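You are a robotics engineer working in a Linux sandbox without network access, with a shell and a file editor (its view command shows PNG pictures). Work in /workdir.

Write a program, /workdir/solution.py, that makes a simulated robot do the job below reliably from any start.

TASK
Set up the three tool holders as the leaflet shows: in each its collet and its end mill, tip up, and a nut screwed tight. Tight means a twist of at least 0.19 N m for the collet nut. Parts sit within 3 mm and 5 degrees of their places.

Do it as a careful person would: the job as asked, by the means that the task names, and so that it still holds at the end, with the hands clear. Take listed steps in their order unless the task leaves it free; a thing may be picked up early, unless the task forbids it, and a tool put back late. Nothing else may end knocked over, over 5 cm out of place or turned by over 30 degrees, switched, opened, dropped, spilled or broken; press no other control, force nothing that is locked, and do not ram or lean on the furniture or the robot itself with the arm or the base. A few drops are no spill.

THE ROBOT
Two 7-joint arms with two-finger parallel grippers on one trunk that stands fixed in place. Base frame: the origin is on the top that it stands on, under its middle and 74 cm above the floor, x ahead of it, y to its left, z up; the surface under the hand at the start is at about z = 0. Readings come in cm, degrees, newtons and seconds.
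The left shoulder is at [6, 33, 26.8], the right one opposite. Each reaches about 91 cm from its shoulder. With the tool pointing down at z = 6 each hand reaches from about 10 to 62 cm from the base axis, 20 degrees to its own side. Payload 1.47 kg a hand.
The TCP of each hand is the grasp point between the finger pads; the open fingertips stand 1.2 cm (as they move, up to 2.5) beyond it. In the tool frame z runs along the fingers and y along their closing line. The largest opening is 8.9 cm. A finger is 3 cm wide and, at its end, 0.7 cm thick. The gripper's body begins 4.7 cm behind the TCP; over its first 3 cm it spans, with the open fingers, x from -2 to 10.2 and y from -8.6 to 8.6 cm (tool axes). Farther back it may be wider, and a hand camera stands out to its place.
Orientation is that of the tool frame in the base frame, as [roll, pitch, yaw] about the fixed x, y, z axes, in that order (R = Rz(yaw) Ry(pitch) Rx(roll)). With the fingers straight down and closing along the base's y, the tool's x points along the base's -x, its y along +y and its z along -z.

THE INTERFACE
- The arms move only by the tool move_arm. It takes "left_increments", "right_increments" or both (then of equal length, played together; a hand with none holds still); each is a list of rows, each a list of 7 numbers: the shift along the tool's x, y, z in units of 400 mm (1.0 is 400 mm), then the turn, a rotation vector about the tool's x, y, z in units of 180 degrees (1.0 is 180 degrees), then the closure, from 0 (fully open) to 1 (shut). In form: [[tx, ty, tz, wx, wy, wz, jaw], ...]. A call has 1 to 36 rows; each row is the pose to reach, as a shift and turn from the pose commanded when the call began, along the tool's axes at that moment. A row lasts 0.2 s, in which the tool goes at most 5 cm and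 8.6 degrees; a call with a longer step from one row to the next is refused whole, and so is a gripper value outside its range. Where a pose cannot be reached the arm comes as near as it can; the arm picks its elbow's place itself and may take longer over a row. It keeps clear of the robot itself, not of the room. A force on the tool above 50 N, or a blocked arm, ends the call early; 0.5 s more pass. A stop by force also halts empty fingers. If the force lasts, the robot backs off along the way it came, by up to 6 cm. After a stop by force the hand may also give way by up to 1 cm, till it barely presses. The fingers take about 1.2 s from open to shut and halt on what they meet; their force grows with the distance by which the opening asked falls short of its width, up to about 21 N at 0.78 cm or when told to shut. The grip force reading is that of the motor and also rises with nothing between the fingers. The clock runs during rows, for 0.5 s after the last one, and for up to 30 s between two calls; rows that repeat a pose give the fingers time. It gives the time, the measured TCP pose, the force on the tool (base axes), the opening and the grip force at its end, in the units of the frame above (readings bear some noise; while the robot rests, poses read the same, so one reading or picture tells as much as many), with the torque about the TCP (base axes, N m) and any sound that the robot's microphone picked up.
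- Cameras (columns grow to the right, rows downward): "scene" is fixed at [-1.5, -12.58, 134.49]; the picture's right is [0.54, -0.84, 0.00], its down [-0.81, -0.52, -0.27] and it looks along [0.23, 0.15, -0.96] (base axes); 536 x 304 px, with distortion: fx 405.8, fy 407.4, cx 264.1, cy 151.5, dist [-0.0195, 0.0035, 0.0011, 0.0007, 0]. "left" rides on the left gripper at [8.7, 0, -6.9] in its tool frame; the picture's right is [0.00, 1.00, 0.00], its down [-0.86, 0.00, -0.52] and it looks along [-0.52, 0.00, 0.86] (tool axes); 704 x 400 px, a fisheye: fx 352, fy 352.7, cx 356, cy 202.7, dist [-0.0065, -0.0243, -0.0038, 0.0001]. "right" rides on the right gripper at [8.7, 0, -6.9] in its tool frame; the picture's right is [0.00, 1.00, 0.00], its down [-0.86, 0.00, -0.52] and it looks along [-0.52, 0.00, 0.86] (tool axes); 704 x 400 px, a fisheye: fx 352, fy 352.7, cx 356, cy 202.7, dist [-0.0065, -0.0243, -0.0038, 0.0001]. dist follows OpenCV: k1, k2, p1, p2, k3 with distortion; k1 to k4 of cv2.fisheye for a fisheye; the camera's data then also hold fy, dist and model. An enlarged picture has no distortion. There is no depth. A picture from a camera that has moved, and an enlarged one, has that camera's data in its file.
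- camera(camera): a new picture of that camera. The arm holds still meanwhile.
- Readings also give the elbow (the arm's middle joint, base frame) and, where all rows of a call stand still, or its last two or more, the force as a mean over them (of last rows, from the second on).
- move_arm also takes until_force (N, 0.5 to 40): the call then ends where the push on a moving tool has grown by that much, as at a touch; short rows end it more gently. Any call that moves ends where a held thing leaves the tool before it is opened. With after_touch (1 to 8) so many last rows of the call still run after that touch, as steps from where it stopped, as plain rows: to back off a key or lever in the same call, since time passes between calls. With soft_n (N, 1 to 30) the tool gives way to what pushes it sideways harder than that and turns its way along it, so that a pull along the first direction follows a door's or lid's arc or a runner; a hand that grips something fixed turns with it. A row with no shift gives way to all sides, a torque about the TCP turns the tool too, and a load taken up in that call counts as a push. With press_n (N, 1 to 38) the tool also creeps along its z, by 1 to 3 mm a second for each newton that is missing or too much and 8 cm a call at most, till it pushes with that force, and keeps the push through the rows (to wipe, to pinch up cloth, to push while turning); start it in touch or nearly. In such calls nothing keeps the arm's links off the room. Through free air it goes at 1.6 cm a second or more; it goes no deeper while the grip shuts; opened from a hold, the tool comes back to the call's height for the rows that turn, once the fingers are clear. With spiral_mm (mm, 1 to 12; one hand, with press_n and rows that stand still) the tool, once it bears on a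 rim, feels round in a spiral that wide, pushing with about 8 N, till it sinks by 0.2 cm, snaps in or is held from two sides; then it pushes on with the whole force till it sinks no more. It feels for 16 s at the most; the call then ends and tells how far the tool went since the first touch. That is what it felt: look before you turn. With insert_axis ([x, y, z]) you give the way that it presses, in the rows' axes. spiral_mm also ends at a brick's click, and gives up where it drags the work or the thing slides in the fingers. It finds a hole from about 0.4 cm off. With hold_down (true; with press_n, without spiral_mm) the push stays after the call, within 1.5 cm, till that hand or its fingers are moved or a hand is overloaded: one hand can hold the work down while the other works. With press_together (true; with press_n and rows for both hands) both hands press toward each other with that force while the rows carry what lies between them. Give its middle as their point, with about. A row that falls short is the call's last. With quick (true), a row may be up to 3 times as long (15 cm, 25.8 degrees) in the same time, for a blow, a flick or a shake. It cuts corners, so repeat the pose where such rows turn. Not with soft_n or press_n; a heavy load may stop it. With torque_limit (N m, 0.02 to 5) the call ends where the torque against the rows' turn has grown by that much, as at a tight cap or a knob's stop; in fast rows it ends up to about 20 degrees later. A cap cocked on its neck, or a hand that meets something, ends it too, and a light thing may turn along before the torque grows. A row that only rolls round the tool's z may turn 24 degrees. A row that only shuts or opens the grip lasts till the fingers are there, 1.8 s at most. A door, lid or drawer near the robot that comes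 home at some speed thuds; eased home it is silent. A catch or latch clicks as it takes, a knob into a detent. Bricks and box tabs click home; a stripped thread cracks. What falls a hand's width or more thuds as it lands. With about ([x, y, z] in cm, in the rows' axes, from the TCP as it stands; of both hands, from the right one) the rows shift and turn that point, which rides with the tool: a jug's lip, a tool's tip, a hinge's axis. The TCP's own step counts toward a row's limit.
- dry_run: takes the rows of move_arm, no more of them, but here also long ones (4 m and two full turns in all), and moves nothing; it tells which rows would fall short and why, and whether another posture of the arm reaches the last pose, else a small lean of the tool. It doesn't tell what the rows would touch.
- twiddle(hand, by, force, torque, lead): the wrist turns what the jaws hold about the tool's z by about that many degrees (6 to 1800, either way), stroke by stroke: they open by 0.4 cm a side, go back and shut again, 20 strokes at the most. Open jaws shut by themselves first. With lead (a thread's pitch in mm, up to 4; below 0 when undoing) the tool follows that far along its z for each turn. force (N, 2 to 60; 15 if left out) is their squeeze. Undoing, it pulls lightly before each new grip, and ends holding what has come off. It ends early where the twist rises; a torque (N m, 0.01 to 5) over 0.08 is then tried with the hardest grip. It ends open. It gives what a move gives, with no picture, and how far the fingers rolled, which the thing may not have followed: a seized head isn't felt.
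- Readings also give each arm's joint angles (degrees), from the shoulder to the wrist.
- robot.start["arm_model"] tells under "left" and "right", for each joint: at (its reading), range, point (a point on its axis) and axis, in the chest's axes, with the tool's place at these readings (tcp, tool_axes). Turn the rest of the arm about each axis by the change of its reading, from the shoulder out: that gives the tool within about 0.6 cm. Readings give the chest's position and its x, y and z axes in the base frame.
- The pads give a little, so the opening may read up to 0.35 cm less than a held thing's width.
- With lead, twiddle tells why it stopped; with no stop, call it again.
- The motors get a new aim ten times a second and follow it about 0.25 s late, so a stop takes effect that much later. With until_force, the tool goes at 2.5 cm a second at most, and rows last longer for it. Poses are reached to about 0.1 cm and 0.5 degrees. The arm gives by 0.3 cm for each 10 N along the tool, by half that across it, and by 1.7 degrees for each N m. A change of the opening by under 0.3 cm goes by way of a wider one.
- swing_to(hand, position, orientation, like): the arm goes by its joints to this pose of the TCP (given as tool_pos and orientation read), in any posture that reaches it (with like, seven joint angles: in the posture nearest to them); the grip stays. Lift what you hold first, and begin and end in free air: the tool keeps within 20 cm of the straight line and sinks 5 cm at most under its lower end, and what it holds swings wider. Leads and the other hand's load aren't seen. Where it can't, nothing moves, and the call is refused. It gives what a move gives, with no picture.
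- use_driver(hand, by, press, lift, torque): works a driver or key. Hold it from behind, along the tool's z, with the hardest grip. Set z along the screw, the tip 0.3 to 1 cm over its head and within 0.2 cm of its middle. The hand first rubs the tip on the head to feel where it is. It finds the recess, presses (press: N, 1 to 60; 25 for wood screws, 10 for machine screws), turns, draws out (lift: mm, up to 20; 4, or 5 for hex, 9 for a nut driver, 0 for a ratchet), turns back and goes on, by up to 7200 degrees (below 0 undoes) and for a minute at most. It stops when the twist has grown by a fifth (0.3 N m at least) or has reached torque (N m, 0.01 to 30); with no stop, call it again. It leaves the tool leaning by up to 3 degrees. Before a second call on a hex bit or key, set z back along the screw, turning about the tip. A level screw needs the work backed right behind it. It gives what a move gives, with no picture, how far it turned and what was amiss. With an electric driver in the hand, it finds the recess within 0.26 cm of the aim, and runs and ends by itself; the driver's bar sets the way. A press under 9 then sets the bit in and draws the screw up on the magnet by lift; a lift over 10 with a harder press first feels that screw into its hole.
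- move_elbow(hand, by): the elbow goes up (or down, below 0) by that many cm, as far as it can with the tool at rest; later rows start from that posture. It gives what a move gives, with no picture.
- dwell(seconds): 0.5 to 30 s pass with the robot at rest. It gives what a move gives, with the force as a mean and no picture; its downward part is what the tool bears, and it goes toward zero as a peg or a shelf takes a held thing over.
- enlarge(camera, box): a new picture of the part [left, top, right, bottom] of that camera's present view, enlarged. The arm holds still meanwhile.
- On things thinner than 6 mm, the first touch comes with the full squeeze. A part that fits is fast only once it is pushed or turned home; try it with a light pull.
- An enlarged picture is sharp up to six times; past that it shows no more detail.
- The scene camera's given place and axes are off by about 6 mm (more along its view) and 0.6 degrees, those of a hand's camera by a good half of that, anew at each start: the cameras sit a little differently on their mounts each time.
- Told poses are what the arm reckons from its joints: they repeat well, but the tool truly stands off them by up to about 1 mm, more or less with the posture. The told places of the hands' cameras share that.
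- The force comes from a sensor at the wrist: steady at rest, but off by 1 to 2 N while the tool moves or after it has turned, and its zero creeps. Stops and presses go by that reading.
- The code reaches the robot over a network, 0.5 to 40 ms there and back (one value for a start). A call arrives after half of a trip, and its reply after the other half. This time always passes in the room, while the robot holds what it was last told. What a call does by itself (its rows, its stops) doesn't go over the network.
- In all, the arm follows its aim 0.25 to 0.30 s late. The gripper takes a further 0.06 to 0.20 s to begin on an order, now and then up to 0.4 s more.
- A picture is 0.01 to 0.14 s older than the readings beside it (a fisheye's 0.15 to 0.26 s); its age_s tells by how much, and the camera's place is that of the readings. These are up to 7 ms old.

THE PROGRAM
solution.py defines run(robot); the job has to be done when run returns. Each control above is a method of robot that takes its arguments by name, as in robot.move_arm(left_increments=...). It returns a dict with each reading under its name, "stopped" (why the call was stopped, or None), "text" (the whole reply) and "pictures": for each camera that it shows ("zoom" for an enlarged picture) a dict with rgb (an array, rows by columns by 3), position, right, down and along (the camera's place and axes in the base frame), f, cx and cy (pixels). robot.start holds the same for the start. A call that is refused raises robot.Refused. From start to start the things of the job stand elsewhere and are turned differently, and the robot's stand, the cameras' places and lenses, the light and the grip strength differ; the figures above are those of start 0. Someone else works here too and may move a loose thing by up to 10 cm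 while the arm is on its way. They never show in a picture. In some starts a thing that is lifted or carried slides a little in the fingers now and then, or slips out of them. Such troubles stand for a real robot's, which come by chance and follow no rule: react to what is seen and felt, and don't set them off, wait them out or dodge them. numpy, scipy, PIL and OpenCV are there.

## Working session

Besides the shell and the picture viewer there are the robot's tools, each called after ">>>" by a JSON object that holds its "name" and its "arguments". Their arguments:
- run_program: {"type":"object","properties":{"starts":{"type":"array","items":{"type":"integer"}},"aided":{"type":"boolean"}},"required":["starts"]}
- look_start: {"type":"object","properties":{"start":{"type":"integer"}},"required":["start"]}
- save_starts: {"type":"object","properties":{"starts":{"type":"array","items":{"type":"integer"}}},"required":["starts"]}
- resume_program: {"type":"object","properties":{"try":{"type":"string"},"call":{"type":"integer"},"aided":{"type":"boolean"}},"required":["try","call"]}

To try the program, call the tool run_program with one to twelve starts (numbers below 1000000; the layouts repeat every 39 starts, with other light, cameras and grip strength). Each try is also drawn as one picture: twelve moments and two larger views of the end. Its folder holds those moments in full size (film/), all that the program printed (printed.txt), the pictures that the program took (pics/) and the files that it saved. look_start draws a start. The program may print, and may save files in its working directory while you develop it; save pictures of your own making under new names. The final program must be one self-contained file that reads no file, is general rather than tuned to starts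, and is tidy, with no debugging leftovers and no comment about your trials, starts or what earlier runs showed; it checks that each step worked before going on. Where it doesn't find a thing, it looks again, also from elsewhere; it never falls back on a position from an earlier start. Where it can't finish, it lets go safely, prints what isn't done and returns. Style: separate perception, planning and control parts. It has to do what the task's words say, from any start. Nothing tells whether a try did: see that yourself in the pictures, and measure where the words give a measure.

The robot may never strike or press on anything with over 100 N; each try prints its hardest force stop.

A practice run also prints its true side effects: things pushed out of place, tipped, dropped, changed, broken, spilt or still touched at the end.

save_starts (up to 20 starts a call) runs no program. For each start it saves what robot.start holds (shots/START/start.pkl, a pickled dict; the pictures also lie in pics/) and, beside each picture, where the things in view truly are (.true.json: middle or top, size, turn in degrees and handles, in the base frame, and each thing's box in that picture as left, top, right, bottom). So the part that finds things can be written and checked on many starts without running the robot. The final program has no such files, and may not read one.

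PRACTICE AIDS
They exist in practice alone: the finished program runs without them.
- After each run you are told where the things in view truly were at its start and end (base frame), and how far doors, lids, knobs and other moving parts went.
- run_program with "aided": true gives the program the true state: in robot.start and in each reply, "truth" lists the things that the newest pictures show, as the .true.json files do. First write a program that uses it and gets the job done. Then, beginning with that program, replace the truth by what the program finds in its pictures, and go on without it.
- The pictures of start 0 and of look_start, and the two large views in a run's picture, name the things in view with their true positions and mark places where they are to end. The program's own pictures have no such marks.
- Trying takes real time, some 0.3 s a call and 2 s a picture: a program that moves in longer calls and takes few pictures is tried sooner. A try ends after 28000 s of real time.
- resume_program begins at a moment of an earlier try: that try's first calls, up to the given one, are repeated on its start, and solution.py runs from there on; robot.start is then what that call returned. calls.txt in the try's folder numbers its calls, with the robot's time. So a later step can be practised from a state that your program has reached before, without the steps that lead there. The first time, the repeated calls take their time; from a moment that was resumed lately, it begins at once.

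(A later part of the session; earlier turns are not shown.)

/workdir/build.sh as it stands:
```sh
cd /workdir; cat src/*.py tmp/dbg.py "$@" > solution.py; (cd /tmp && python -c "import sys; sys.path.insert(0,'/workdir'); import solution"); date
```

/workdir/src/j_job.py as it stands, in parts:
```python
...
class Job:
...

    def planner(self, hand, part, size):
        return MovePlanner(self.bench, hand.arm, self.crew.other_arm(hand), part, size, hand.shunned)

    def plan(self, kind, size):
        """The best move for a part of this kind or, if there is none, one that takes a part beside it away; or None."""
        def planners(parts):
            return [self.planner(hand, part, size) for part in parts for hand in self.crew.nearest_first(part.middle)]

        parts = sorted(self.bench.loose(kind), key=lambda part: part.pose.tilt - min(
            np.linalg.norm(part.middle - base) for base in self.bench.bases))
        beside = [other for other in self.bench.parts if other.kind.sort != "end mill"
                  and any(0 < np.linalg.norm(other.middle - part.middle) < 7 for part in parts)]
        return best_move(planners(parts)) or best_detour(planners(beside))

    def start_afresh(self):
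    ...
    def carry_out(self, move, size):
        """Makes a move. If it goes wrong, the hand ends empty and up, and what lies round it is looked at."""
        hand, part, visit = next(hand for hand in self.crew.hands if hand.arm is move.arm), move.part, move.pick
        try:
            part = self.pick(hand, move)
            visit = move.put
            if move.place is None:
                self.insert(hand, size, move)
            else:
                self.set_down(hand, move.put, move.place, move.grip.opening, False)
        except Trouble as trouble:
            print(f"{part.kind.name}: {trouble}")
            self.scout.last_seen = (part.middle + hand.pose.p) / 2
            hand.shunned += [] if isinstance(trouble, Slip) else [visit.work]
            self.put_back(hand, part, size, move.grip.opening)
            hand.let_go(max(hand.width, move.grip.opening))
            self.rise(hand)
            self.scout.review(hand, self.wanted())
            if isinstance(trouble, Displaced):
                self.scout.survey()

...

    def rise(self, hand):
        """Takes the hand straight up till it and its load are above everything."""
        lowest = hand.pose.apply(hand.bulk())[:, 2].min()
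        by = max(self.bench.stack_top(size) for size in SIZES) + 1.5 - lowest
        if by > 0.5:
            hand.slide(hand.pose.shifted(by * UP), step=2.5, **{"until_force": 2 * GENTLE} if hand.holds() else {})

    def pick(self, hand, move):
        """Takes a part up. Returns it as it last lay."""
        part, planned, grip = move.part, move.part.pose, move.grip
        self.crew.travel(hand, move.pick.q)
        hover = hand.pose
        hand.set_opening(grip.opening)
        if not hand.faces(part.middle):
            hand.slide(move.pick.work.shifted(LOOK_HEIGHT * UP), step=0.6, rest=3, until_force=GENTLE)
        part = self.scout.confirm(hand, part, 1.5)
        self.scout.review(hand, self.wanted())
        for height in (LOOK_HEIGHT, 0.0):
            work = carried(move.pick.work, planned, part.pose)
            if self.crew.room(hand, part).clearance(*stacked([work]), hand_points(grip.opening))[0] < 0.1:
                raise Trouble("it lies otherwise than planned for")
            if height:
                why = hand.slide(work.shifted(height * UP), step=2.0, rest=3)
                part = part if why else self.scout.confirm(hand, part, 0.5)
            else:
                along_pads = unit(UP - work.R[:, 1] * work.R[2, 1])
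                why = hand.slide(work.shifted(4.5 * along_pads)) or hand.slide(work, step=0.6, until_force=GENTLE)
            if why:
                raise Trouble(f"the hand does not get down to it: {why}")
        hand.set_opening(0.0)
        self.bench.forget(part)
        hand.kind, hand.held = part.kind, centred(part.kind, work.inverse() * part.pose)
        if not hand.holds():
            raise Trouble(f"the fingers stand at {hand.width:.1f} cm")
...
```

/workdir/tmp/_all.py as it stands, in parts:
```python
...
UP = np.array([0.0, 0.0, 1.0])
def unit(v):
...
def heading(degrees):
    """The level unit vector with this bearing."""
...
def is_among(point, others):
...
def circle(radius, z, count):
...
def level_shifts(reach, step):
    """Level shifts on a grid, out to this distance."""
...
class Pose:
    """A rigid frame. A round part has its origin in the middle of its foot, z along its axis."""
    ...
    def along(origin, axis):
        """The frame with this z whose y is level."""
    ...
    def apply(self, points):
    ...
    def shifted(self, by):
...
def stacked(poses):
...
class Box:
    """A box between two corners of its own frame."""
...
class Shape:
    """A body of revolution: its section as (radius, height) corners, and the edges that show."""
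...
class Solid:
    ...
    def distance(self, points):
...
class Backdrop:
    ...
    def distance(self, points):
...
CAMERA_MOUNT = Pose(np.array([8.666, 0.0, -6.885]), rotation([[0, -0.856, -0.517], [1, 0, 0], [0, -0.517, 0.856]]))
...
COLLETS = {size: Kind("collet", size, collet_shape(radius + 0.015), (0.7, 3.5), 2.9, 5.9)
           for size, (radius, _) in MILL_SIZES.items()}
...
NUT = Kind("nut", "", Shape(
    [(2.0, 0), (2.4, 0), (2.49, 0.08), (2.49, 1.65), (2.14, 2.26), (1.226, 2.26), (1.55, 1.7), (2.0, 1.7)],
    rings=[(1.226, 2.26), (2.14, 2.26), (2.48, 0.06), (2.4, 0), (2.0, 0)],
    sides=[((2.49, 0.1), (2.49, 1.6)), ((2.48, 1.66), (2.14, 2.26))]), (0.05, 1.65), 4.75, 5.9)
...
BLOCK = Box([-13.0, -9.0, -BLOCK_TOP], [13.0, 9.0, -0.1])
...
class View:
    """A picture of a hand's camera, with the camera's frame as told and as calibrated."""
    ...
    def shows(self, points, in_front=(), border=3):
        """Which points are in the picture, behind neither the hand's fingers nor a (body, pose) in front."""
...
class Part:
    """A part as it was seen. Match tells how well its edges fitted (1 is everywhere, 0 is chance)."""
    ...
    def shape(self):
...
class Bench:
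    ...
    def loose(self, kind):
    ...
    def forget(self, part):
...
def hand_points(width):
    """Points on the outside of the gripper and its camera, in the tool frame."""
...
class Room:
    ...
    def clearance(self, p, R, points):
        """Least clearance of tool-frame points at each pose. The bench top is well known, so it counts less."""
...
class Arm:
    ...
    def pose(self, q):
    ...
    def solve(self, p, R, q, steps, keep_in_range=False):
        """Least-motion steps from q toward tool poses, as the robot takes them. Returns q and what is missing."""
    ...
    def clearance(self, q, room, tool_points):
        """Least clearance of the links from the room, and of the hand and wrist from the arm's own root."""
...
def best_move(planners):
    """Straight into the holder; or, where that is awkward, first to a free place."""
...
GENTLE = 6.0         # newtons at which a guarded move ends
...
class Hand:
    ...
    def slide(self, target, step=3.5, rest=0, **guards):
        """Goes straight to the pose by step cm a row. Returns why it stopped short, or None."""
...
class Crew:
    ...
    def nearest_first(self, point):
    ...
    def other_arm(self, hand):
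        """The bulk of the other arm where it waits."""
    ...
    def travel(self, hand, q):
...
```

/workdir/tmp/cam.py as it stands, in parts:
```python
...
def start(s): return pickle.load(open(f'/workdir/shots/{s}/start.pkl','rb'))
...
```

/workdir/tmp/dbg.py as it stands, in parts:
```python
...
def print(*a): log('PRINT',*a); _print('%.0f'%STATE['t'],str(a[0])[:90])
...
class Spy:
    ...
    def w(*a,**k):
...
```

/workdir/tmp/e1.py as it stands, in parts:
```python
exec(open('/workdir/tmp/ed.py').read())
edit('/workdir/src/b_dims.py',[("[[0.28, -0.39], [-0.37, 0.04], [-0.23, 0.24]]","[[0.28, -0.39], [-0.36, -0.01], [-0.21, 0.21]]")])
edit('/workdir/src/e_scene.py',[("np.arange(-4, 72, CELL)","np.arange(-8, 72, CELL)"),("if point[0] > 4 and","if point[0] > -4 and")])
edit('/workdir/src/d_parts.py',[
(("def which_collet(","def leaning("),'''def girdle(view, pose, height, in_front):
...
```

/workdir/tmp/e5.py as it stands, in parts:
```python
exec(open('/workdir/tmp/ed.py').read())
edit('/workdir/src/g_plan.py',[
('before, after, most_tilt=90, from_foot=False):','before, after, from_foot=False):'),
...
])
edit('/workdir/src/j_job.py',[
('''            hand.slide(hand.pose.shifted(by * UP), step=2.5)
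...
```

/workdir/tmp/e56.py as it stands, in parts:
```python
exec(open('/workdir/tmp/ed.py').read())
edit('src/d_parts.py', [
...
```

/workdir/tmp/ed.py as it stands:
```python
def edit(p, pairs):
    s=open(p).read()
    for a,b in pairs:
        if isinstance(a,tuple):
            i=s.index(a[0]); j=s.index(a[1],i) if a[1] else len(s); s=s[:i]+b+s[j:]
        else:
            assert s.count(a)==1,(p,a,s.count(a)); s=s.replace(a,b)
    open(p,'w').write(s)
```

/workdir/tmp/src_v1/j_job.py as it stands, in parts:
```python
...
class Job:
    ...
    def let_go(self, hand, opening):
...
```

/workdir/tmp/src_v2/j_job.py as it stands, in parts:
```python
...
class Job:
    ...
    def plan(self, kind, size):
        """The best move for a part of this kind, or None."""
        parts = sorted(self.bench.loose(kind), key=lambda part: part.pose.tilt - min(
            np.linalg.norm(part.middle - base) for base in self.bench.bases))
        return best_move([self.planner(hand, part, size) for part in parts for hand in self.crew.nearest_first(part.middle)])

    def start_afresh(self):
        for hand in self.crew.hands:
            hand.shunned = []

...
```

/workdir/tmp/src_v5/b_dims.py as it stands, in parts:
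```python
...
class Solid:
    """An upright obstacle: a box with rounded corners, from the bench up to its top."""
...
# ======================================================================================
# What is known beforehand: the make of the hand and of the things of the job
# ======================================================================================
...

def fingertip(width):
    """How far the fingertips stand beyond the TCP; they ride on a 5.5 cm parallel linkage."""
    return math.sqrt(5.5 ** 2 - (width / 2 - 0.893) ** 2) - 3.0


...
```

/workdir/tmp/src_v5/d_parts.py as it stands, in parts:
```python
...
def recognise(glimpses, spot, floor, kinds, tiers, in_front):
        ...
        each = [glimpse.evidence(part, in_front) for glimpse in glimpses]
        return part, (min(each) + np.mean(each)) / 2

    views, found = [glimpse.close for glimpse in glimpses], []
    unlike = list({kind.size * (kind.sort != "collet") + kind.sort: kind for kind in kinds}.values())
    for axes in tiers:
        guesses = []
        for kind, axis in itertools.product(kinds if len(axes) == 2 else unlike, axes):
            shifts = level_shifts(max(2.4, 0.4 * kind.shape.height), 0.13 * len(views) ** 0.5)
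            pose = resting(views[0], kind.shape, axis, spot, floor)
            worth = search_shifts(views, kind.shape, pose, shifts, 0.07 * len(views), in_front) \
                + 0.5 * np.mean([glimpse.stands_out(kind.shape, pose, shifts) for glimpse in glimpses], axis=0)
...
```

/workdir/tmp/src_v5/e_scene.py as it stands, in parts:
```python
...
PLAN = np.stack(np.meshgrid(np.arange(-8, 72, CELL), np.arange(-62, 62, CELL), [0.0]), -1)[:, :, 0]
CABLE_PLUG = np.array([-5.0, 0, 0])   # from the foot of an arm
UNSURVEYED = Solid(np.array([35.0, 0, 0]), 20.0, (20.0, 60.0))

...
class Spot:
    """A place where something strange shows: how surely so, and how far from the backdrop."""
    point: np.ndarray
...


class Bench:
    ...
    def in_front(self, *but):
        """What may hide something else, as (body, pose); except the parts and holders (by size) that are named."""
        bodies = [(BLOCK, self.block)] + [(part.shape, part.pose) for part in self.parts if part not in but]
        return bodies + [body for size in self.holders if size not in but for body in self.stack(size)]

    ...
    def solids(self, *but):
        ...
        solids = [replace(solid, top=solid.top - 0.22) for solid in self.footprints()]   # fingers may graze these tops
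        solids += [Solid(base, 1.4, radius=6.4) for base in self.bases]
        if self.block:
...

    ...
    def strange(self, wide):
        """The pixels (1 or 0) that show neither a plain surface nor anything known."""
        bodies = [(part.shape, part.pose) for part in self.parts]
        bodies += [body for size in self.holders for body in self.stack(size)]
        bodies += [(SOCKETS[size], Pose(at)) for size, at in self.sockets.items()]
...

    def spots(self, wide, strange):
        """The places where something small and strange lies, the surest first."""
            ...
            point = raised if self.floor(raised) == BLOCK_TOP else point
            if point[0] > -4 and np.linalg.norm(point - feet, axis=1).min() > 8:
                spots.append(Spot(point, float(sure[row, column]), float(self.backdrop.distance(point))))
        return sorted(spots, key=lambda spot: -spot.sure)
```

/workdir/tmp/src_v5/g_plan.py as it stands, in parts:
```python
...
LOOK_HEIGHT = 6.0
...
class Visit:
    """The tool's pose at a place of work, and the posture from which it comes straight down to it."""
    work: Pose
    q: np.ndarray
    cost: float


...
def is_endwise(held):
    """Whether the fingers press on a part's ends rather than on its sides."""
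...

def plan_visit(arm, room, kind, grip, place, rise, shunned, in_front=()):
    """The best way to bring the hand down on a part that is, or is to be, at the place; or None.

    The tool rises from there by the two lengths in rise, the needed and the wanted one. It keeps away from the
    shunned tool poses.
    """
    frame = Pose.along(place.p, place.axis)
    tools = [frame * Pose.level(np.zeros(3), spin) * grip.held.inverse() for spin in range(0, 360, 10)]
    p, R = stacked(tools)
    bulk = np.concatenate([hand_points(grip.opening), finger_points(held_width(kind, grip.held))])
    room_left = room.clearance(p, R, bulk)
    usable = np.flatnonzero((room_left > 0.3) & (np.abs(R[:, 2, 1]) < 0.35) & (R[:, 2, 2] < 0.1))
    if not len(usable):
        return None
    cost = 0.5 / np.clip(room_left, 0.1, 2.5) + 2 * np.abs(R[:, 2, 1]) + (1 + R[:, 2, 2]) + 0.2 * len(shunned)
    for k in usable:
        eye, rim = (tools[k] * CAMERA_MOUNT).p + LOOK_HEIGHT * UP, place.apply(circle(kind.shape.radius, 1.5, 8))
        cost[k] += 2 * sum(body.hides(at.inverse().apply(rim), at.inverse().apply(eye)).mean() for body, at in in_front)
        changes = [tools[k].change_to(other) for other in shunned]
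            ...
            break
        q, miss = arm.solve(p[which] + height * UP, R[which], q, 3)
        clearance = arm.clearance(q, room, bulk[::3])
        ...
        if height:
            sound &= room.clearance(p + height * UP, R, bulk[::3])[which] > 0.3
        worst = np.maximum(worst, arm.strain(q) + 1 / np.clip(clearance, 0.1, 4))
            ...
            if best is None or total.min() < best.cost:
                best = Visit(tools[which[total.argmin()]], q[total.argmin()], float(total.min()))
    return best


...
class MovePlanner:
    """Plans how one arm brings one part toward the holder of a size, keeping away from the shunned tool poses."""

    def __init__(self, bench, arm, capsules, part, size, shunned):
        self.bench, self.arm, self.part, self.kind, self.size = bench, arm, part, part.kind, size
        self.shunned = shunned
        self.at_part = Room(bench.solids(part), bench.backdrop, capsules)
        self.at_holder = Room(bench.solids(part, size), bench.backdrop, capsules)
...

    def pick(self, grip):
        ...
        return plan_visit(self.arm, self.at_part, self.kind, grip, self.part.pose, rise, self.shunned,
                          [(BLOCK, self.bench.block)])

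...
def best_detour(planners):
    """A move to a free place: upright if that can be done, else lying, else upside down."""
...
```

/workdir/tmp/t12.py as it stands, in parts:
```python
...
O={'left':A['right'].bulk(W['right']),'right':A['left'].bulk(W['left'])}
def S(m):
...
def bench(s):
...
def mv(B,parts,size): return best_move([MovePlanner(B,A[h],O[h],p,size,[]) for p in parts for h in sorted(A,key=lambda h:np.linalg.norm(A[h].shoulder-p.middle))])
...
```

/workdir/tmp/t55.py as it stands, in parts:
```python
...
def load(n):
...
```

View /workdir/tmp/o.png

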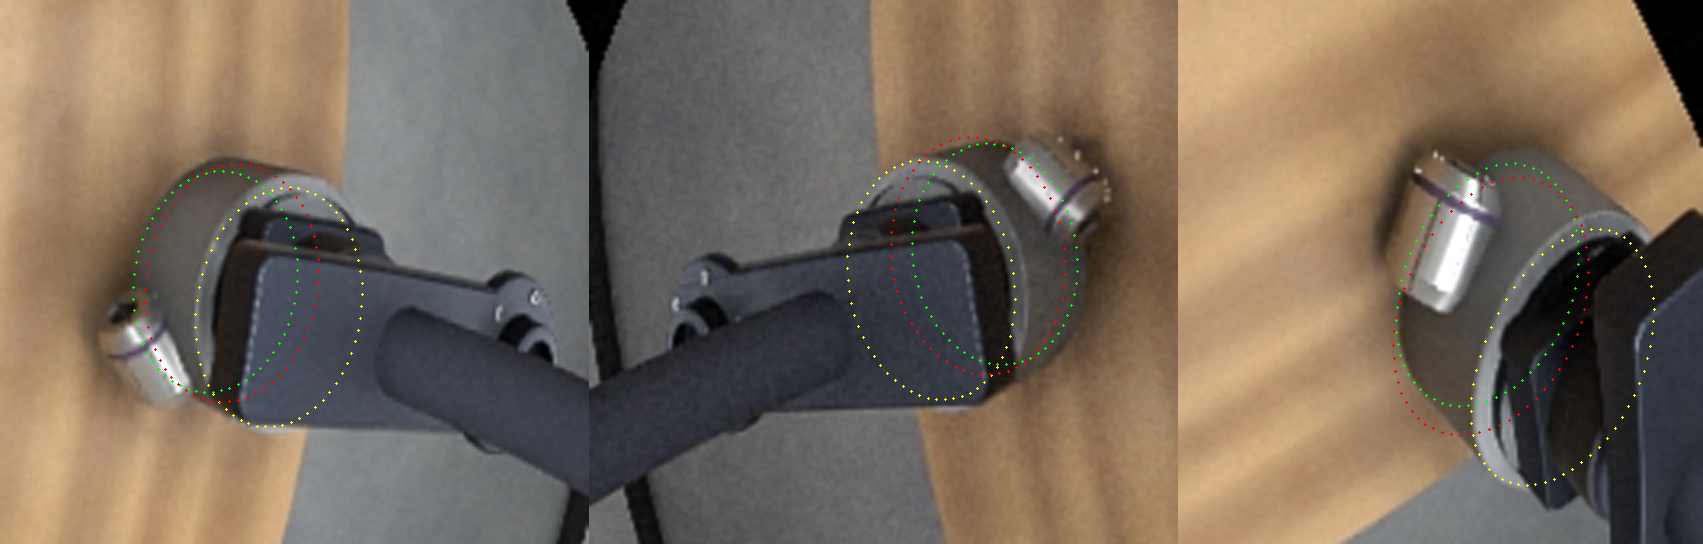

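```bash
cd /workdir; rm -rf tmp/src_v6; cp -r src tmp/src_v6; python - <<'EOF'
exec(open('/workdir/tmp/ed.py').read())
edit('/workdir/src/g_plan.py', [
('''    """The tool's pose at a place of work, and the posture from which it comes straight down to it."""
    work: Pose
    q: np.ndarray
''', '''    """The tool's pose at a place of work, the posture from which it comes straight there, and the way back."""
    work: Pose
    q: np.ndarray
    away: np.ndarray
'''),
('''def plan_visit(arm, room, kind, grip, place, rise, shunned, in_front=()):
''', '''def plan_visit(arm, room, kind, grip, place, rise, shunned, in_front=(), slanting=False):
'''),
('''    The tool rises from there by the two lengths in rise, the needed and the wanted one. It keeps away from the
    shunned tool poses.
''', '''    The tool rises from there by the two lengths in rise, the needed and the wanted one: straight up or, if slanting,
    back along the fingers. It keeps away from the shunned tool poses.
'''),
('''    p, R = stacked(tools)
    bulk = np.concatenate([hand_points(grip.opening)''', '''    p, R = stacked(tools)
    away = -R[..., 2] if slanting else np.tile(UP, (len(p), 1))
    bulk = np.concatenate([hand_points(grip.opening)'''),
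('''(R[:, 2, 2] < 0.1))''', '''(R[:, 2, 2] < 0.1)
                            & (away[:, 2] > 0.2))'''),
('''(tools[k] * CAMERA_MOUNT).p + LOOK_HEIGHT * UP, place.apply(circle(kind.shape.radius, 1.5, 8))
''', '''(tools[k] * CAMERA_MOUNT).p + LOOK_HEIGHT * away[k]
'''),
('''        eye, rim = (tools''', '''        eye = (tools'''),
('''    for k in usable:
''', '''    rim = place.apply(circle(kind.shape.radius, 1.5, 8))
    for k in usable:
'''),
('''arm.solve(p[which] + height * UP, R[which], q, 3)''', '''arm.solve((p + height * away)[which], R[which], q, 3)'''),
('''room.clearance(p + height * UP, R, bulk[::3])''', '''room.clearance(p + height * away, R, bulk[::3])'''),
('''                best = Visit(tools[which[total.argmin()]], q[total.argmin()], float(total.min()))
''', '''                k = total.argmin()
                best = Visit(tools[which[k]], q[k], away[which[k]], float(total[k]))
'''),
('''    def __init__(self, bench, arm, capsules, part, size, shunned):
''', '''    def __init__(self, bench, arm, capsules, part, size, shunned, slanting=False):
'''),
('''        self.shunned = shunned
''', '''        self.shunned, self.slanting = shunned, slanting
'''),
('''                          [(BLOCK, self.bench.block)])''', '''                          [(BLOCK, self.bench.block)], self.slanting)'''),
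])
EOF
cat > tmp/t61.py <<'EOF'
import sys; args=sys.argv[1:]; sys.argv=sys.argv[:1]
exec(open('/workdir/tmp/t12.py').read())
def mv2(B,p,size,sl): return best_detour([MovePlanner(B,A[h],O[h],p,size,[],sl) for h in sorted(A,key=lambda h:np.linalg.norm(A[h].shoulder-p.middle))])
for s in map(int,args):
  for k in (COLLETS['medium'],NUT):
    for ang in (0,25,50,75):
        B=bench(s); B.forget(B.loose(k)[0]); sh=k.shape
        mid=np.array([-.3,0,0])+heading(ang)*(4.4+sh.radius)+sh.radius*UP; ax=heading(ang+90)
        part=Part(k,Pose.along(mid-ax*sh.height/2,ax),1); B.parts.append(part); t0=time.time()
        m=mv(B,[part],'medium'); tag='plain'
        if not m: m=mv2(B,part,'medium',True); tag='slant'
        print(s,k.sort,ang,mid.round(1),tag,m and (S(m),is_endwise(m.grip.held),m.pick.away.round(2)),'%.0fs'%(time.time()-t0),flush=True)
EOF
python tmp/t61.py 2 & python tmp/t61.py 0 > tmp/a.txt; wait; cat tmp/a.txt
```

```text
2 collet 0 [5.6 0.  1.5] slant None 30s
2 collet 25 [5.  2.5 1.5] slant ('R medium c (5,2) t90 ->90 gt-0 fr2.0 o2.7 c2.0+2.1+0.8', np.True_, array([0.58, 0.27, 0.77])) 30s
2 collet 50 [3.5 4.5 1.5] slant ('R medium c (3,5) t90 ->90 gt-0 fr2.0 o2.7 c3.3+2.2+0.8', np.True_, array([0.22, 0.26, 0.94])) 34s
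2 collet 75 [1.2 5.7 1.5] plain ('R medium c (1,6) t90 ->90 gt-0 fr2.0 o2.7 c2.7+3.0+0.8', np.True_, array([0., 0., 1.])) 17s
2 nut 0 [6.6 0.  2.5] slant ('R nut (7,0) t90 ->90 gt-0 fr1.1 o-1.1 c2.8+2.5+0.8', np.True_, array([ 0.5 , -0.  ,  0.87])) 37s
2 nut 25 [5.9 2.9 2.5] slant ('R nut (6,3) t90 ->90 gt-0 fr1.1 o-1.1 c1.5+1.4+0.8', np.True_, array([0.58, 0.27, 0.77])) 40s
2 nut 50 [4.1 5.3 2.5] plain ('R nut (4,5) t90 ->90 gt-0 fr1.1 o-2.2 c3.3+1.2+0.8', np.True_, array([0., 0., 1.])) 21s
2 nut 75 [1.5 6.7 2.5] plain ('R nut (1,7) t90 ->90 gt-0 fr1.1 o-1.1 c2.0+2.8+0.8', np.True_, array([0., 0., 1.])) 19s
0 collet 0 [5.6 0.  1.5] slant None 30s
0 collet 25 [5.  2.5 1.5] slant ('R medium c (5,2) t90 ->90 gt-0 fr2.0 o2.7 c2.0+2.4+0.9', np.True_, array([0.58, 0.27, 0.77])) 29s
0 collet 50 [3.5 4.5 1.5] slant ('R medium c (3,5) t90 ->90 gt-0 fr2.0 o2.1 c3.6+2.2+0.9', np.True_, array([0.22, 0.26, 0.94])) 35s
0 collet 75 [1.2 5.7 1.5] plain ('R medium c (1,6) t90 ->90 gt-0 fr2.0 o2.7 c3.3+2.6+0.9', np.True_, array([0., 0., 1.])) 17s
0 nut 0 [6.6 0.  2.5] slant ('R nut (7,0) t90 ->90 gt-0 fr1.1 o-1.1 c2.0+2.4+0.9', np.True_, array([ 0.64, -0.  ,  0.77])) 36s
0 nut 25 [5.9 2.9 2.5] slant ('R nut (6,3) t90 ->90 gt-0 fr1.1 o-1.1 c1.5+1.7+0.9', np.True_, array([0.58, 0.27, 0.77])) 40s
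0 nut 50 [4.1 5.3 2.5] plain ('R nut (4,5) t90 ->90 gt-0 fr1.1 o-2.2 c3.3+1.2+0.7', np.True_, array([0., 0., 1.])) 22s
0 nut 75 [1.5 6.7 2.5] plain ('R nut (1,7) t90 ->90 gt-0 fr1.1 o-1.1 c2.0+2.8+0.7', np.True_, array([0., 0., 1.])) 20s
```

```bash
cd /workdir; python - <<'EOF'
exec(open('/workdir/tmp/ed.py').read())
edit('/workdir/src/j_job.py', [
('''    def planner(self, hand, part, size):
        return MovePlanner(self.bench, hand.arm, self.crew.other_arm(hand), part, size, hand.shunned)
''', '''    def planner(self, hand, part, size, slanting=False):
        return MovePlanner(self.bench, hand.arm, self.crew.other_arm(hand), part, size, hand.shunned, slanting)
'''),
('''        """The best move for a part of this kind or, if there is none, one that takes a part beside it away; or None."""
        def planners(parts):
            return [self.planner(hand, part, size) for part in parts for hand in self.crew.nearest_first(part.middle)]
''', '''        """The best move for a part of this kind, or None.

        Where the hand cannot come straight down on it, a part beside it is taken away or the hand comes at a slant.
        """
        def planners(parts, slanting=False):
            return [self.planner(hand, part, size, slanting)
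                    for part in parts for hand in self.crew.nearest_first(part.middle)]
'''),
('''or best_detour(planners(beside))
''', '''or best_detour(planners(beside)) or best_move(planners(parts, slanting=True))
'''),
('''            hand.let_go(max(hand.width, move.grip.opening))
            self.rise(hand)
''', '''            hand.let_go(max(hand.width, move.grip.opening))
            if np.linalg.norm(hand.pose.p - move.pick.work.p) < LOOK_HEIGHT + 2:
                self.back_out(hand, move.pick)
            self.rise(hand)
'''),
('''    def rise(self, hand):
''', '''    def back_out(self, hand, visit):
        """Takes the hand back the way it came to a place of work. Returns why it stopped short, or None."""
        length = (hand.arm.pose(visit.q).p - hand.pose.p) @ visit.away
        return hand.slide(hand.pose.shifted(length * visit.away), step=2.0)

    def rise(self, hand):
'''),
('''        part, planned, grip = move.part, move.part.pose, move.grip
        self.crew.travel(hand, move.pick.q)
        hover = hand.pose
''', '''        part, planned, grip, away = move.part, move.part.pose, move.grip, move.pick.away
        self.crew.travel(hand, move.pick.q)
'''),
('move.pick.work.shifted(LOOK_HEIGHT * UP), step=0.6', 'move.pick.work.shifted(LOOK_HEIGHT * away), step=0.6'),
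('work.shifted(height * UP), step=2.0, rest=3)', 'work.shifted(height * away), step=2.0, rest=3)'),
('along_pads = unit(UP - work.R[:, 1] * work.R[2, 1])', 'along_pads = unit(away - work.R[:, 1] * (work.R[:, 1] @ away))'),
('''        why = hand.slide(work.shifted(3.0 * UP), step=0.6, until_force=2 * GENTLE) \\
            or hand.slide(work.shifted((hover.p - work.p)[2] * UP), step=2.0)
''', '''        why = hand.slide(work.shifted(3.0 * away), step=0.6, until_force=2 * GENTLE) or self.back_out(hand, move.pick)
'''),
])
edit('/workdir/src/e_scene.py', [
('''UNSURVEYED =''', '''MAST_FOOT = [(Shape([(0, 0), (4.2, 0), (4.2, 4.5), (0, 4.5)], [], []), Pose(np.zeros(3))),
             (Box([-9.0, -2.8, 7.5], [7.0, 2.8, 11.2]), Pose(np.zeros(3)))]
UNSURVEYED ='''),
('''how surely so, and how far from the backdrop."""''', '''how surely so, and how far from the backdrop and the robot."""'''),
('''        bodies = [(BLOCK, self.block)] + [(part.shape''', '''        bodies = [(BLOCK, self.block), *MAST_FOOT] + [(part.shape'''),
('''            if point[0] > -4 and np.linalg.norm(point - feet, axis=1).min() > 8:
                spots.append(Spot(point, float(sure[row, column]), float(self.backdrop.distance(point))))
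''', '''            margin, from_feet = float(self.backdrop.distance(point)), np.linalg.norm(point - feet, axis=1).min()
            if point[0] > -4 and from_feet > 5:
                spots.append(Spot(point, float(sure[row, column]), margin if from_feet > 8 else 0.0))
'''),
])
EOF
cat > tmp/t62.py <<'EOF'
import sys; args=sys.argv[1:]; sys.argv=sys.argv[:1]
exec(open('/workdir/tmp/t12.py').read())
import json
d='/workdir/runs/031_start236/pics/'
B=bench(2); B.parts=[p for p in B.parts if p.kind.sort!='collet']
for f in sorted(glob.glob(d+'*_left.png')+glob.glob(d+'*_right.png'),key=lambda f:int(f.split('/')[-1].split('_')[0])):
    n=int(f.split('/')[-1].split('_')[0])
    if not 150<n<420: continue
    p=json.load(open(f[:-3]+'json')); p['rgb']=cv2.imread(f)[:,:,::-1]; w=View(p,jaw_width=8.88)
    near=lambda point:np.linalg.norm((point - w.camera.p)[:2]) < 0.62 * (w.camera.p - point)[2] + 3 and w.shows(point[None], [(BLOCK, B.block)], 25)[0]
    sp=[(s.point[:2].round(1).tolist(),round(s.sure,2),bool(near(s.point))) for s in B.spots(w,B.strange(w)) if s.margin==0]
    if sp: print(n,w.camera.p.round(),sp)
EOF
python tmp/t62.py; awk 'length>120' src/*.py
```

```text
158 [27. 16. 27.] [([-1.5, 28.0], 0.67, False), ([6.2, 1.5], 0.54, False), ([3.0, 4.0], 0.54, False), ([1.2, -5.2], 0.23, False)]
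168 [30.  8. 38.] [([6.2, 1.5], 0.48, True)]
175 [30. -6. 38.] [([6.2, 0.5], 0.55, True), ([3.2, -4.0], 0.37, False)]
178 [30. 36. 38.] [([6.0, 38.0], 0.61, True)]
181 [30.  6. 38.] [([7.5, 1.0], 0.2, True)]
184 [30. -8. 38.] [([6.8, -0.5], 0.56, True)]
188 [ 30. -22.  38.] [([13.0, -35.8], 0.29, True)]
201 [ 30. -36.  38.] [([5.5, -38.8], 0.33, True)]
207 [18.  4. 38.] [([5.0, 2.0], 0.69, True), ([12.2, 35.8], 0.3, False)]
210 [18. -8. 38.] [([5.5, 0.0], 0.6, True)]
214 [43.  8. 38.] [([6.2, 1.2], 0.62, False)]
217 [43. 22. 38.] [([6.0, 38.2], 0.3, False)]
230 [43. -6. 38.] [([6.2, 0.0], 0.72, False)]
234 [43. 36. 38.] [([5.0, 38.0], 0.43, False)]
239 [18.  8. 38.] [([12.5, -34.8], 0.4, False), ([6.0, 2.0], 0.31, True)]
242 [43.  6. 38.] [([7.2, 0.8], 0.67, False)]
246 [18. -4. 38.] [([6.2, 1.0], 0.42, True), ([12.0, -36.0], 0.37, False)]
249 [43. -8. 38.] [([7.0, -0.8], 0.66, False)]
258 [ 43. -36.  38.] [([5.5, -38.8], 0.31, False)]
265 [30. -8. 38.] [([7.0, -0.2], 0.47, False)]
268 [ 30. -22.  38.] [([13.2, -35.2], 0.28, True)]
271 [ 30. -36.  38.] [([5.8, -38.8], 0.41, True)]
274 [30. -6. 38.] [([6.2, 0.5], 0.56, True)]
277 [30.  8. 38.] [([6.2, 1.5], 0.52, True)]
284 [30. 36. 38.] [([5.8, 38.2], 0.55, True)]
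293 [24. 30. 38.] [([9.2, 37.8], 0.21, False), ([-1.0, 5.0], 0.19, False)]
296 [24. 14. 38.] [([13.5, -31.5], 0.38, False), ([6.5, 1.5], 0.31, True)]
299 [24. 46. 38.] [([1.2, 25.8], 0.99, False)]
302 [40. 30. 38.] [([4.8, 2.0], 0.87, False), ([6.8, 38.5], 0.51, False)]
306 [66. 32. 38.] [([13.5, -32.5], 0.26, False)]
315 [40. 14. 38.] [([6.5, 1.5], 0.62, False)]
325 [58. 14. 38.] [([7.2, 37.8], 0.18, False)]
337 [58. 19. 38.] [([6.8, 38.5], 0.28, False)]
341 [40. 46. 38.] [([2.2, 5.5], 0.56, False)]
346 [ 24. -14.  38.] [([3.0, -3.8], 0.5, True), ([6.5, -0.2], 0.42, True), ([13.5, 32.5], 0.2, False)]
349 [ 40. -14.  38.] [([6.5, -0.5], 0.78, False)]
358 [58. 17. 38.] [([6.8, 38.5], 0.23, False)]
364 [ 24. -30.  38.] [([7.8, -37.8], 0.45, False)]
367 [ 40. -30.  38.] [([5.5, -1.2], 0.92, False), ([2.2, -5.0], 0.58, False), ([6.0, -38.0], 0.2, False)]
373 [ 40. -46.  38.] [([7.2, -37.5], 0.87, False), ([4.2, -27.8], 0.53, False), ([2.0, -6.2], 0.42, False)]
381 [ 53. -28.  38.] [([5.5, -2.0], 0.9, False)]
389 [30.  8. 38.] [([6.2, 1.2], 0.49, True)]
397 [30. -6. 38.] [([6.2, 0.5], 0.55, True), ([3.0, -4.2], 0.33, False)]
400 [30. 36. 38.] [([5.5, 38.0], 0.54, True)]
403 [30.  6. 38.] [([6.8, 1.0], 0.54, True)]
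406 [30. -8. 38.] [([6.8, -0.2], 0.54, False)]
409 [ 30. -22.  38.] [([13.2, -35.2], 0.26, True)]
412 [ 30. -36.  38.] [([6.5, -38.8], 0.48, True)]
417 [55. 17. 28.] [([8.2, -26.5], 0.76, False), ([6.5, -0.2], 0.56, False)]
```

```bash
cd /workdir; python - <<'EOF'
exec(open('/workdir/tmp/ed.py').read())
edit('/workdir/src/e_scene.py', [
('''MAST_FOOT = [(Shape([(0, 0), (4.2, 0), (4.2, 4.5), (0, 4.5)], [], []), Pose(np.zeros(3))),
             (Box([-9.0, -2.8, 7.5], [7.0, 2.8, 11.2]), Pose(np.zeros(3)))]
''', ''),
('''        bodies = [(part.shape, part.pose) for part in self.parts]
''', '''        bodies = [(part.shape, part.pose) for part in self.parts] + MAST_FOOT
        bodies += [(ARM_FOOT, Pose(base)) for base in self.bases]
'''),
('Solid(base, 1.4, radius=6.4)', 'Solid(base, ARM_FOOT.height, radius=ARM_FOOT.radius)'),
('''CABLE_PLUG = np.array([-5.0, 0, 0])   # from the foot of an arm
''', ''),
])
edit('/workdir/src/b_dims.py', [
('the make of the hand and', 'the make of the robot and'),
('''def fingertip(width):
''', '''def drum(radius, length):
    return Shape([(0, 0), (radius, 0), (radius, length), (0, length)], rings=[], sides=[])


MAST_FOOT = [(drum(4.5, 4.5), Pose(np.array([-0.4, 0, 0]))), (drum(3.0, 16.0), Pose.along([-9, 0, 9.4], heading(0)))]
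ARM_FOOT = drum(6.4, 1.4)
CABLE_PLUG = np.array([-5.0, 0, 0])   # from the foot of an arm


def fingertip(width):
'''),
])
EOF
python tmp/t62.py; awk 'length>120' src/*.py
```

```text
158 [27. 16. 27.] [([-1.5, 28.0], 0.67, False), ([4.8, 40.2], 0.36, False), ([6.8, 0.2], 0.35, False)]
165 [19. 22. 38.] [([5.2, 40.5], 0.35, True)]
168 [30.  8. 38.] [([6.5, 1.0], 0.37, True)]
171 [30. 22. 38.] [([2.2, 39.5], 0.35, False)]
175 [30. -6. 38.] [([6.5, 1.0], 0.42, True)]
178 [30. 36. 38.] [([1.0, 27.0], 0.43, False)]
181 [30.  6. 38.] [([6.8, 0.8], 0.52, True)]
184 [30. -8. 38.] [([7.0, 0.0], 0.53, False)]
188 [ 30. -22.  38.] [([3.0, -40.0], 0.41, False)]
196 [ 51. -18.  38.] [([1.2, -39.2], 0.35, False)]
201 [ 30. -36.  38.] [([0.5, -27.8], 0.36, False)]
204 [18. 16. 38.] [([8.8, 40.0], 0.34, False)]
207 [18.  4. 38.] [([5.8, 2.2], 0.31, True), ([12.5, 36.5], 0.16, False)]
210 [18. -8. 38.] [([6.2, 0.8], 0.21, True)]
214 [43.  8. 38.] [([2.5, 40.0], 0.34, False)]
217 [43. 22. 38.] [([0.5, 38.5], 0.28, False)]
230 [43. -6. 38.] [([7.5, 1.5], 0.31, False)]
234 [43. 36. 38.] [([0.2, 27.8], 0.47, False)]
239 [18.  8. 38.] [([5.8, 2.2], 0.42, True)]
246 [18. -4. 38.] [([8.0, -40.2], 0.41, False), ([6.5, 1.0], 0.32, True)]
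249 [43. -8. 38.] [([3.0, -40.2], 0.48, False), ([-3.8, -5.2], 0.16, False)]
252 [ 18. -16.  38.] [([9.2, -39.8], 0.37, True)]
255 [ 43. -22.  38.] [([1.2, -39.2], 0.37, False)]
258 [ 43. -36.  38.] [([0.0, -28.2], 0.28, False)]
262 [30.  6. 38.] [([6.8, 1.0], 0.58, True)]
265 [30. -8. 38.] [([7.0, 0.0], 0.5, False)]
268 [ 30. -22.  38.] [([3.0, -40.0], 0.4, False)]
271 [ 30. -36.  38.] [([0.5, -27.8], 0.35, False)]
274 [30. -6. 38.] [([6.5, 0.8], 0.44, True)]
277 [30.  8. 38.] [([6.8, 1.0], 0.33, True)]
281 [30. 22. 38.] [([2.2, 39.5], 0.39, False)]
284 [30. 36. 38.] [([1.0, 27.0], 0.42, False)]
293 [24. 30. 38.] [([0.8, 38.5], 0.35, False)]
296 [24. 14. 38.] [([6.2, 1.8], 0.4, True)]
302 [40. 30. 38.] [([-0.8, 37.2], 0.24, False)]
325 [58. 14. 38.] [([0.0, 38.8], 0.39, False)]
337 [58. 19. 38.] [([-0.2, 38.2], 0.33, False)]
341 [40. 46. 38.] [([0.5, 27.0], 0.76, False)]
346 [ 24. -14.  38.] [([6.2, 1.0], 0.57, True)]
349 [ 40. -14.  38.] [([7.5, 1.0], 0.57, False)]
358 [58. 17. 38.] [([-0.2, 38.8], 0.37, False)]
364 [ 24. -30.  38.] [([0.0, -28.2], 0.43, True), ([0.2, -38.0], 0.28, False)]
367 [ 40. -30.  38.] [([5.2, 3.2], 0.54, False), ([7.5, -0.2], 0.45, False), ([-0.2, -28.5], 0.41, False)]
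370 [ 24. -46.  38.] [([7.0, 0.0], 0.74, False), ([-0.2, -28.0], 0.29, False)]
373 [ 40. -46.  38.] [([2.2, -26.2], 0.44, False)]
381 [ 53. -28.  38.] [([5.8, 2.8], 0.28, False)]
386 [20. 22. 38.] [([5.0, 40.5], 0.38, True)]
389 [30.  8. 38.] [([6.5, 1.0], 0.32, True)]
392 [30. 22. 38.] [([2.2, 39.5], 0.32, False)]
397 [30. -6. 38.] [([6.5, 0.8], 0.4, True)]
400 [30. 36. 38.] [([1.0, 27.0], 0.44, False)]
403 [30.  6. 38.] [([6.8, 0.8], 0.54, True)]
406 [30. -8. 38.] [([6.8, 0.0], 0.57, False)]
409 [ 30. -22.  38.] [([2.8, -40.0], 0.45, False)]
412 [ 30. -36.  38.] [([0.5, -27.5], 0.33, False)]
```

```bash
cd /workdir; python - <<'EOF'
exec(open('/workdir/tmp/ed.py').read())
edit('/workdir/src/e_scene.py', [
('''        bodies += [(ARM_FOOT, Pose(base)) for base in self.bases]
''', ''),
('Solid(base, ARM_FOOT.height, radius=ARM_FOOT.radius)','Solid(base, 1.4, radius=6.4)'),
])
edit('/workdir/src/b_dims.py', [('''ARM_FOOT = drum(6.4, 1.4)
''','')])
edit('/workdir/src/d_parts.py', [('level_shifts(max(2.4, 0.4 * kind.shape.height), 0.13','level_shifts(max(1.8 + 0.6 * len(views), 0.4 * kind.shape.height), 0.13')])
EOF
cat > tmp/t63.py <<'EOF'
import sys; args=sys.argv[1:]; sys.argv=sys.argv[:1]
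exec(open('/workdir/tmp/t12.py').read())
import json
keep=list(MAST_FOOT)
for run,lay in (('031_start236',2),('031_start243',243%39),('030_start233',233%39)):
  d='/workdir/runs/%s/pics/'%run; B=bench(lay); cnt=0
  for f in sorted(glob.glob(d+'*_left.png')+glob.glob(d+'*_right.png'),key=lambda f:int(f.split('/')[-1].split('_')[0]))[2:40]:
    n=int(f.split('/')[-1].split('_')[0])
    p=json.load(open(f[:-3]+'json')); p['rgb']=cv2.imread(f)[:,:,::-1]; w=View(p,jaw_width=8.88); r=[]
    for m in ([],keep):
        MAST_FOOT[:]=m
        r.append([tuple(s.point[:2].round(1).tolist()) for s in B.spots(w,B.strange(w)) if s.margin!=0])
    new=[a for a in r[1] if not is_among(np.array(a),np.array(r[0]))]; cnt+=1
    if new: print(run,n,w.camera.p.round(),'new',new)
  print(run,cnt)
EOF
python tmp/t63.py; cat tmp/only.py; sh build.sh
```

```text
031_start236 214 [43.  8. 38.] new [(7.5, 2.2)]
031_start236 38
031_start243 26
030_start233 123 [ 1. 12. 21.] new [(7.8, -15.0)]
030_start233 29


_fit=Job.fit
def fit(self,kind,size):
    if kind.sort!='collet': raise Trouble('test ends')
    _fit(self,kind,size)
Job.fit=fit
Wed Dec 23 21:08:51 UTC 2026
```

```bash
cd /workdir; sh build.sh tmp/only.py
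```

```text
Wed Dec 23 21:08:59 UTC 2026
```

>>> {"name": "resume_program", "arguments": {"try": "031_start236", "call": 138, "aided": true}}

```text
start 236: the program ran to its end; ended at 185 s after 0 calls; force stops 0; side effects: none; picture: runs/032_start236/film.png
truly, at the start (base frame, cm): setting block middle [29.8, 0.7, 6.7], turned 79.0 degrees; small collet middle [49.6, -1.4, 2.1], turned -93.0 degrees; small end mill middle [26.0, -21.4, 4.6], turned -87.0 degrees; medium collet middle [19.2, 22.2, 2.1], turned 3.0 degrees; medium end mill middle [33.1, -24.0, 5.0], turned -87.0 degrees; large collet middle [46.4, 19.4, 2.1], turned 17.0 degrees; large end mill middle [40.3, -26.6, 5.4], turned -87.0 degrees; collet nut middle [20.3, 29.5, 1.5], turned 16.0 degrees; collet nut middle [34.0, 21.1, 1.9], turned 54.0 degrees; collet nut middle [46.3, 28.8, 1.6], turned 135.0 degrees; leaflet middle [65.4, 5.1, 13.3], turned -87.0 degrees; end mill board middle [32.7, -24.0, 1.7], turned -87.0 degrees; collet board middle [33.5, 25.5, 0.9], turned -90.0 degrees
truly, at the end (base frame, cm): setting block middle [29.8, 0.7, 6.7], turned 79.0 degrees; small collet middle [31.7, -8.3, 12.4], turned -97.0 degrees; small end mill middle [26.0, -21.4, 4.6], turned -87.0 degrees; medium collet middle [4.8, 2.8, 1.5], turned -135.0 degrees; medium end mill middle [33.1, -24.0, 5.0], turned -87.0 degrees; large collet middle [46.4, 19.4, 2.1], turned 17.0 degrees; large end mill middle [40.3, -26.6, 5.4], turned -87.0 degrees; collet nut middle [20.3, 29.5, 1.5], turned 16.0 degrees; collet nut middle [34.0, 21.1, 1.9], turned 54.0 degrees; collet nut middle [46.3, 28.8, 1.6], turned 135.0 degrees; collet board middle [33.5, 25.5, 0.9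], turned -90.0 degrees; end mill board middle [32.7, -24.0, 1.7], turned -87.0 degrees; blue t-shirt middle [61.9, -39.3, 4.4], its own corners (two of the hem, then the upper outer ends) [[61.8, -27.0, 0.2], [62.6, -41.2, 0.1], [52.3, -29.1, 0.1], [67.6, -32.1, 0.1]], the middle of its top edge [58.5, -52.9, 0.5], 13% lying open
CRASH n.py", line 1660, in __init__
    self.lens = Lens(robot.start["pictures"][side])
                     ~~~~~~~~~~~~~~~~~~~~~~~^^^^^^
KeyError: 'left'
```

```bash
cd /workdir; diff <(cat tmp/solution_028.py tmp/dbg.py) runs/029_start220/solution.py | head -60; ls tmp/*.py | grep -v -E '/(t|e)[0-9]+' | tr '\n' ' '
```

```text
1,2345d0
< """Sets up three tool holders as the leaflet shows: collets first, then end mills, then nuts, screwed tight.
< 
< Perception fits models of the things to the pictures of the hands' cameras. Planning chooses the arm, the grip and
< the way. Control carries that out under force guards, and checks each step by sight and by feel.
< """
< import itertools
< import math
< import warnings
< from contextlib import suppress
< from dataclasses import dataclass, field, replace
< from functools import cached_property
< 
< import cv2
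< import numpy as np
< from scipy.optimize import least_squares
< from scipy.spatial.transform import Rotation
< 
< # ======================================================================================
< # Geometry (centimetres; base frame unless a name says otherwise)
< # ======================================================================================
< 
< UP = np.array([0.0, 0.0, 1.0])
< 
< 
< def unit(v):
<     v = np.asarray(v, float)
<     return v / np.maximum(np.linalg.norm(v, axis=-1, keepdims=True), 1e-12)
< 
< 
< def turn(rotation_vector):
<     return Rotation.from_rotvec(rotation_vector).as_matrix()
< 
< 
< def rotation(axes):
<     """The true rotation nearest to axes (columns) that were read with some rounding."""
<     return Rotation.from_matrix(axes).as_matrix()
< 
< 
< def roll_pitch_yaw(R):
<     with warnings.catch_warnings():
<         warnings.simplefilter("ignore")   # at a pitch of 90 degrees, any of the equal solutions will do
<         return Rotation.from_matrix(R).as_euler("xyz", True).tolist()
< 
< 
< def pointing_down(yaw, pitch=0.0):
<     """A tool's rotation. At yaw 0 its camera is on the robot's side; a pitch below 0 raises the camera."""
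<     return turn(UP * math.radians(yaw)) @ turn([0, -math.radians(pitch), 0]) @ np.diag([-1.0, 1.0, -1.0])
< 
< 
< def heading(degrees):
<     """The level unit vector with this bearing."""
<     return np.array([math.cos(math.radians(degrees)), math.sin(math.radians(degrees)), 0.0])
< 
< 
< def bearing(v):
<     return math.degrees(math.atan2(v[1], v[0]))
< 
< 
< def angle_between(a, b):
tmp/_all.py tmp/all.py tmp/base.py tmp/cam.py tmp/chaos.py tmp/d_old.py tmp/dbg.py tmp/ed.py tmp/ends.py tmp/exp1.py tmp/exp2.py tmp/exp3.py tmp/exp4.py tmp/expc.py tmp/kin.py tmp/lib.py tmp/measure.py tmp/mont.py tmp/only.py tmp/pp.py tmp/refine.py tmp/seg.py tmp/simbench.py tmp/solution_026.py tmp/solution_028.py tmp/solution_029.py tmp/truth.py tmp/v.py 
```

>>> {"name": "save_starts", "arguments": {"starts": [236]}}

```text
shots/236: start.pkl, pics/000_scene.true.json, pics/000_right.true.json, pics/000_left.true.json
```

```bash
cd /workdir; python - <<'EOF'
import pickle,numpy as np
s=pickle.load(open('shots/236/start.pkl','rb'))
def plain(x):
    if isinstance(x,dict): return {k:plain(v) for k,v in x.items()}
    if isinstance(x,np.ndarray): return x.tolist()
    return x
pics={h:{k:plain(v) for k,v in s['pictures'][h].items() if k!='rgb'} for h in ('left','right')}
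open('tmp/resume236.py','w').write(f'''

_spy=Spy.__init__
def _init(s,r):
    _spy(s,r); pics={pics!r}
    for p in pics.values(): p['rgb']=np.zeros((400,704,3))
    s.start={{**r.start,'arm_model':{plain(s['arm_model'])!r},'pictures':pics}}
    s.start.setdefault('chest position',{plain(s['chest position'])!r}); s.start.setdefault('chest axes',{plain(s['chest axes'])!r})
Spy.__init__=_init
''')
EOF
sh build.sh tmp/only.py tmp/resume236.py
```

```text
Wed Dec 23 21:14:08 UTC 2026
```

>>> {"name": "resume_program", "arguments": {"try": "031_start236", "call": 138, "aided": true}}

```text
start 236: the program ran to its end; ended at 599 s after 282 calls; force stops 0; side effects: none; picture: runs/034_start236/film.png
truly, at the start (base frame, cm): setting block middle [29.8, 0.7, 6.7], turned 79.0 degrees; small collet middle [49.6, -1.4, 2.1], turned -93.0 degrees; small end mill middle [26.0, -21.4, 4.6], turned -87.0 degrees; medium collet middle [19.2, 22.2, 2.1], turned 3.0 degrees; medium end mill middle [33.1, -24.0, 5.0], turned -87.0 degrees; large collet middle [46.4, 19.4, 2.1], turned 17.0 degrees; large end mill middle [40.3, -26.6, 5.4], turned -87.0 degrees; collet nut middle [20.3, 29.5, 1.5], turned 16.0 degrees; collet nut middle [34.0, 21.1, 1.9], turned 54.0 degrees; collet nut middle [46.3, 28.8, 1.6], turned 135.0 degrees; leaflet middle [65.4, 5.1, 13.3], turned -87.0 degrees; end mill board middle [32.7, -24.0, 1.7], turned -87.0 degrees; collet board middle [33.5, 25.5, 0.9], turned -90.0 degrees
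truly, at the end (base frame, cm): setting block middle [29.8, 0.7, 6.7], turned 79.0 degrees; small collet middle [31.7, -8.3, 12.4], turned -97.0 degrees; small end mill middle [26.0, -21.4, 4.6], turned -87.0 degrees; medium collet middle [24.4, 1.8, 12.4], turned 124.0 degrees; medium end mill middle [33.1, -24.0, 5.0], turned -87.0 degrees; large collet middle [35.0, 8.4, 12.4], turned -4.0 degrees; large end mill middle [40.3, -26.6, 5.4], turned -87.0 degrees; collet nut middle [20.3, 29.5, 1.5], turned 16.0 degrees; collet nut middle [34.0, 21.1, 1.9], turned 54.0 degrees; collet nut middle [46.3, 28.8, 1.6], turned 135.0 degrees; collet board middle [33.5, 25.5, 0.9], turned -90.0 degrees; end mill board middle [32.7, -24.0, 1.7], turned -87.0 degrees; grey t-shirt middle [61.4, 40.2, 5.4], its own corners (two of the hem, then the upper outer ends) [[58.5, 31.4, 0.2], [60.3, 36.2, 0.1], [67.5, 29.9, 1.7], [65.7, 33.0, 0.5]], the middle of its top edge [61.9, 43.2, 9.8], 10% lying open; blue t-shirt middle [61.9, -39.3, 4.4], its own corners (two of the hem, then the upper outer ends) [[61.8, -27.0, 0.2], [62.6, -41.2, 0.1], [52.3, -29.1, 0.1], [67.6, -32.1, 0.1]], the middle of its top edge [58.5, -52.9, 0.5], 13% lying open
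497 medium collet: it does not come up: stopped in row 4 (right hand): the force on the tool c
595 Giving up: test ends
599 Not done: the small holder lacks its end mill; the small holder lacks its nut; the medium
```

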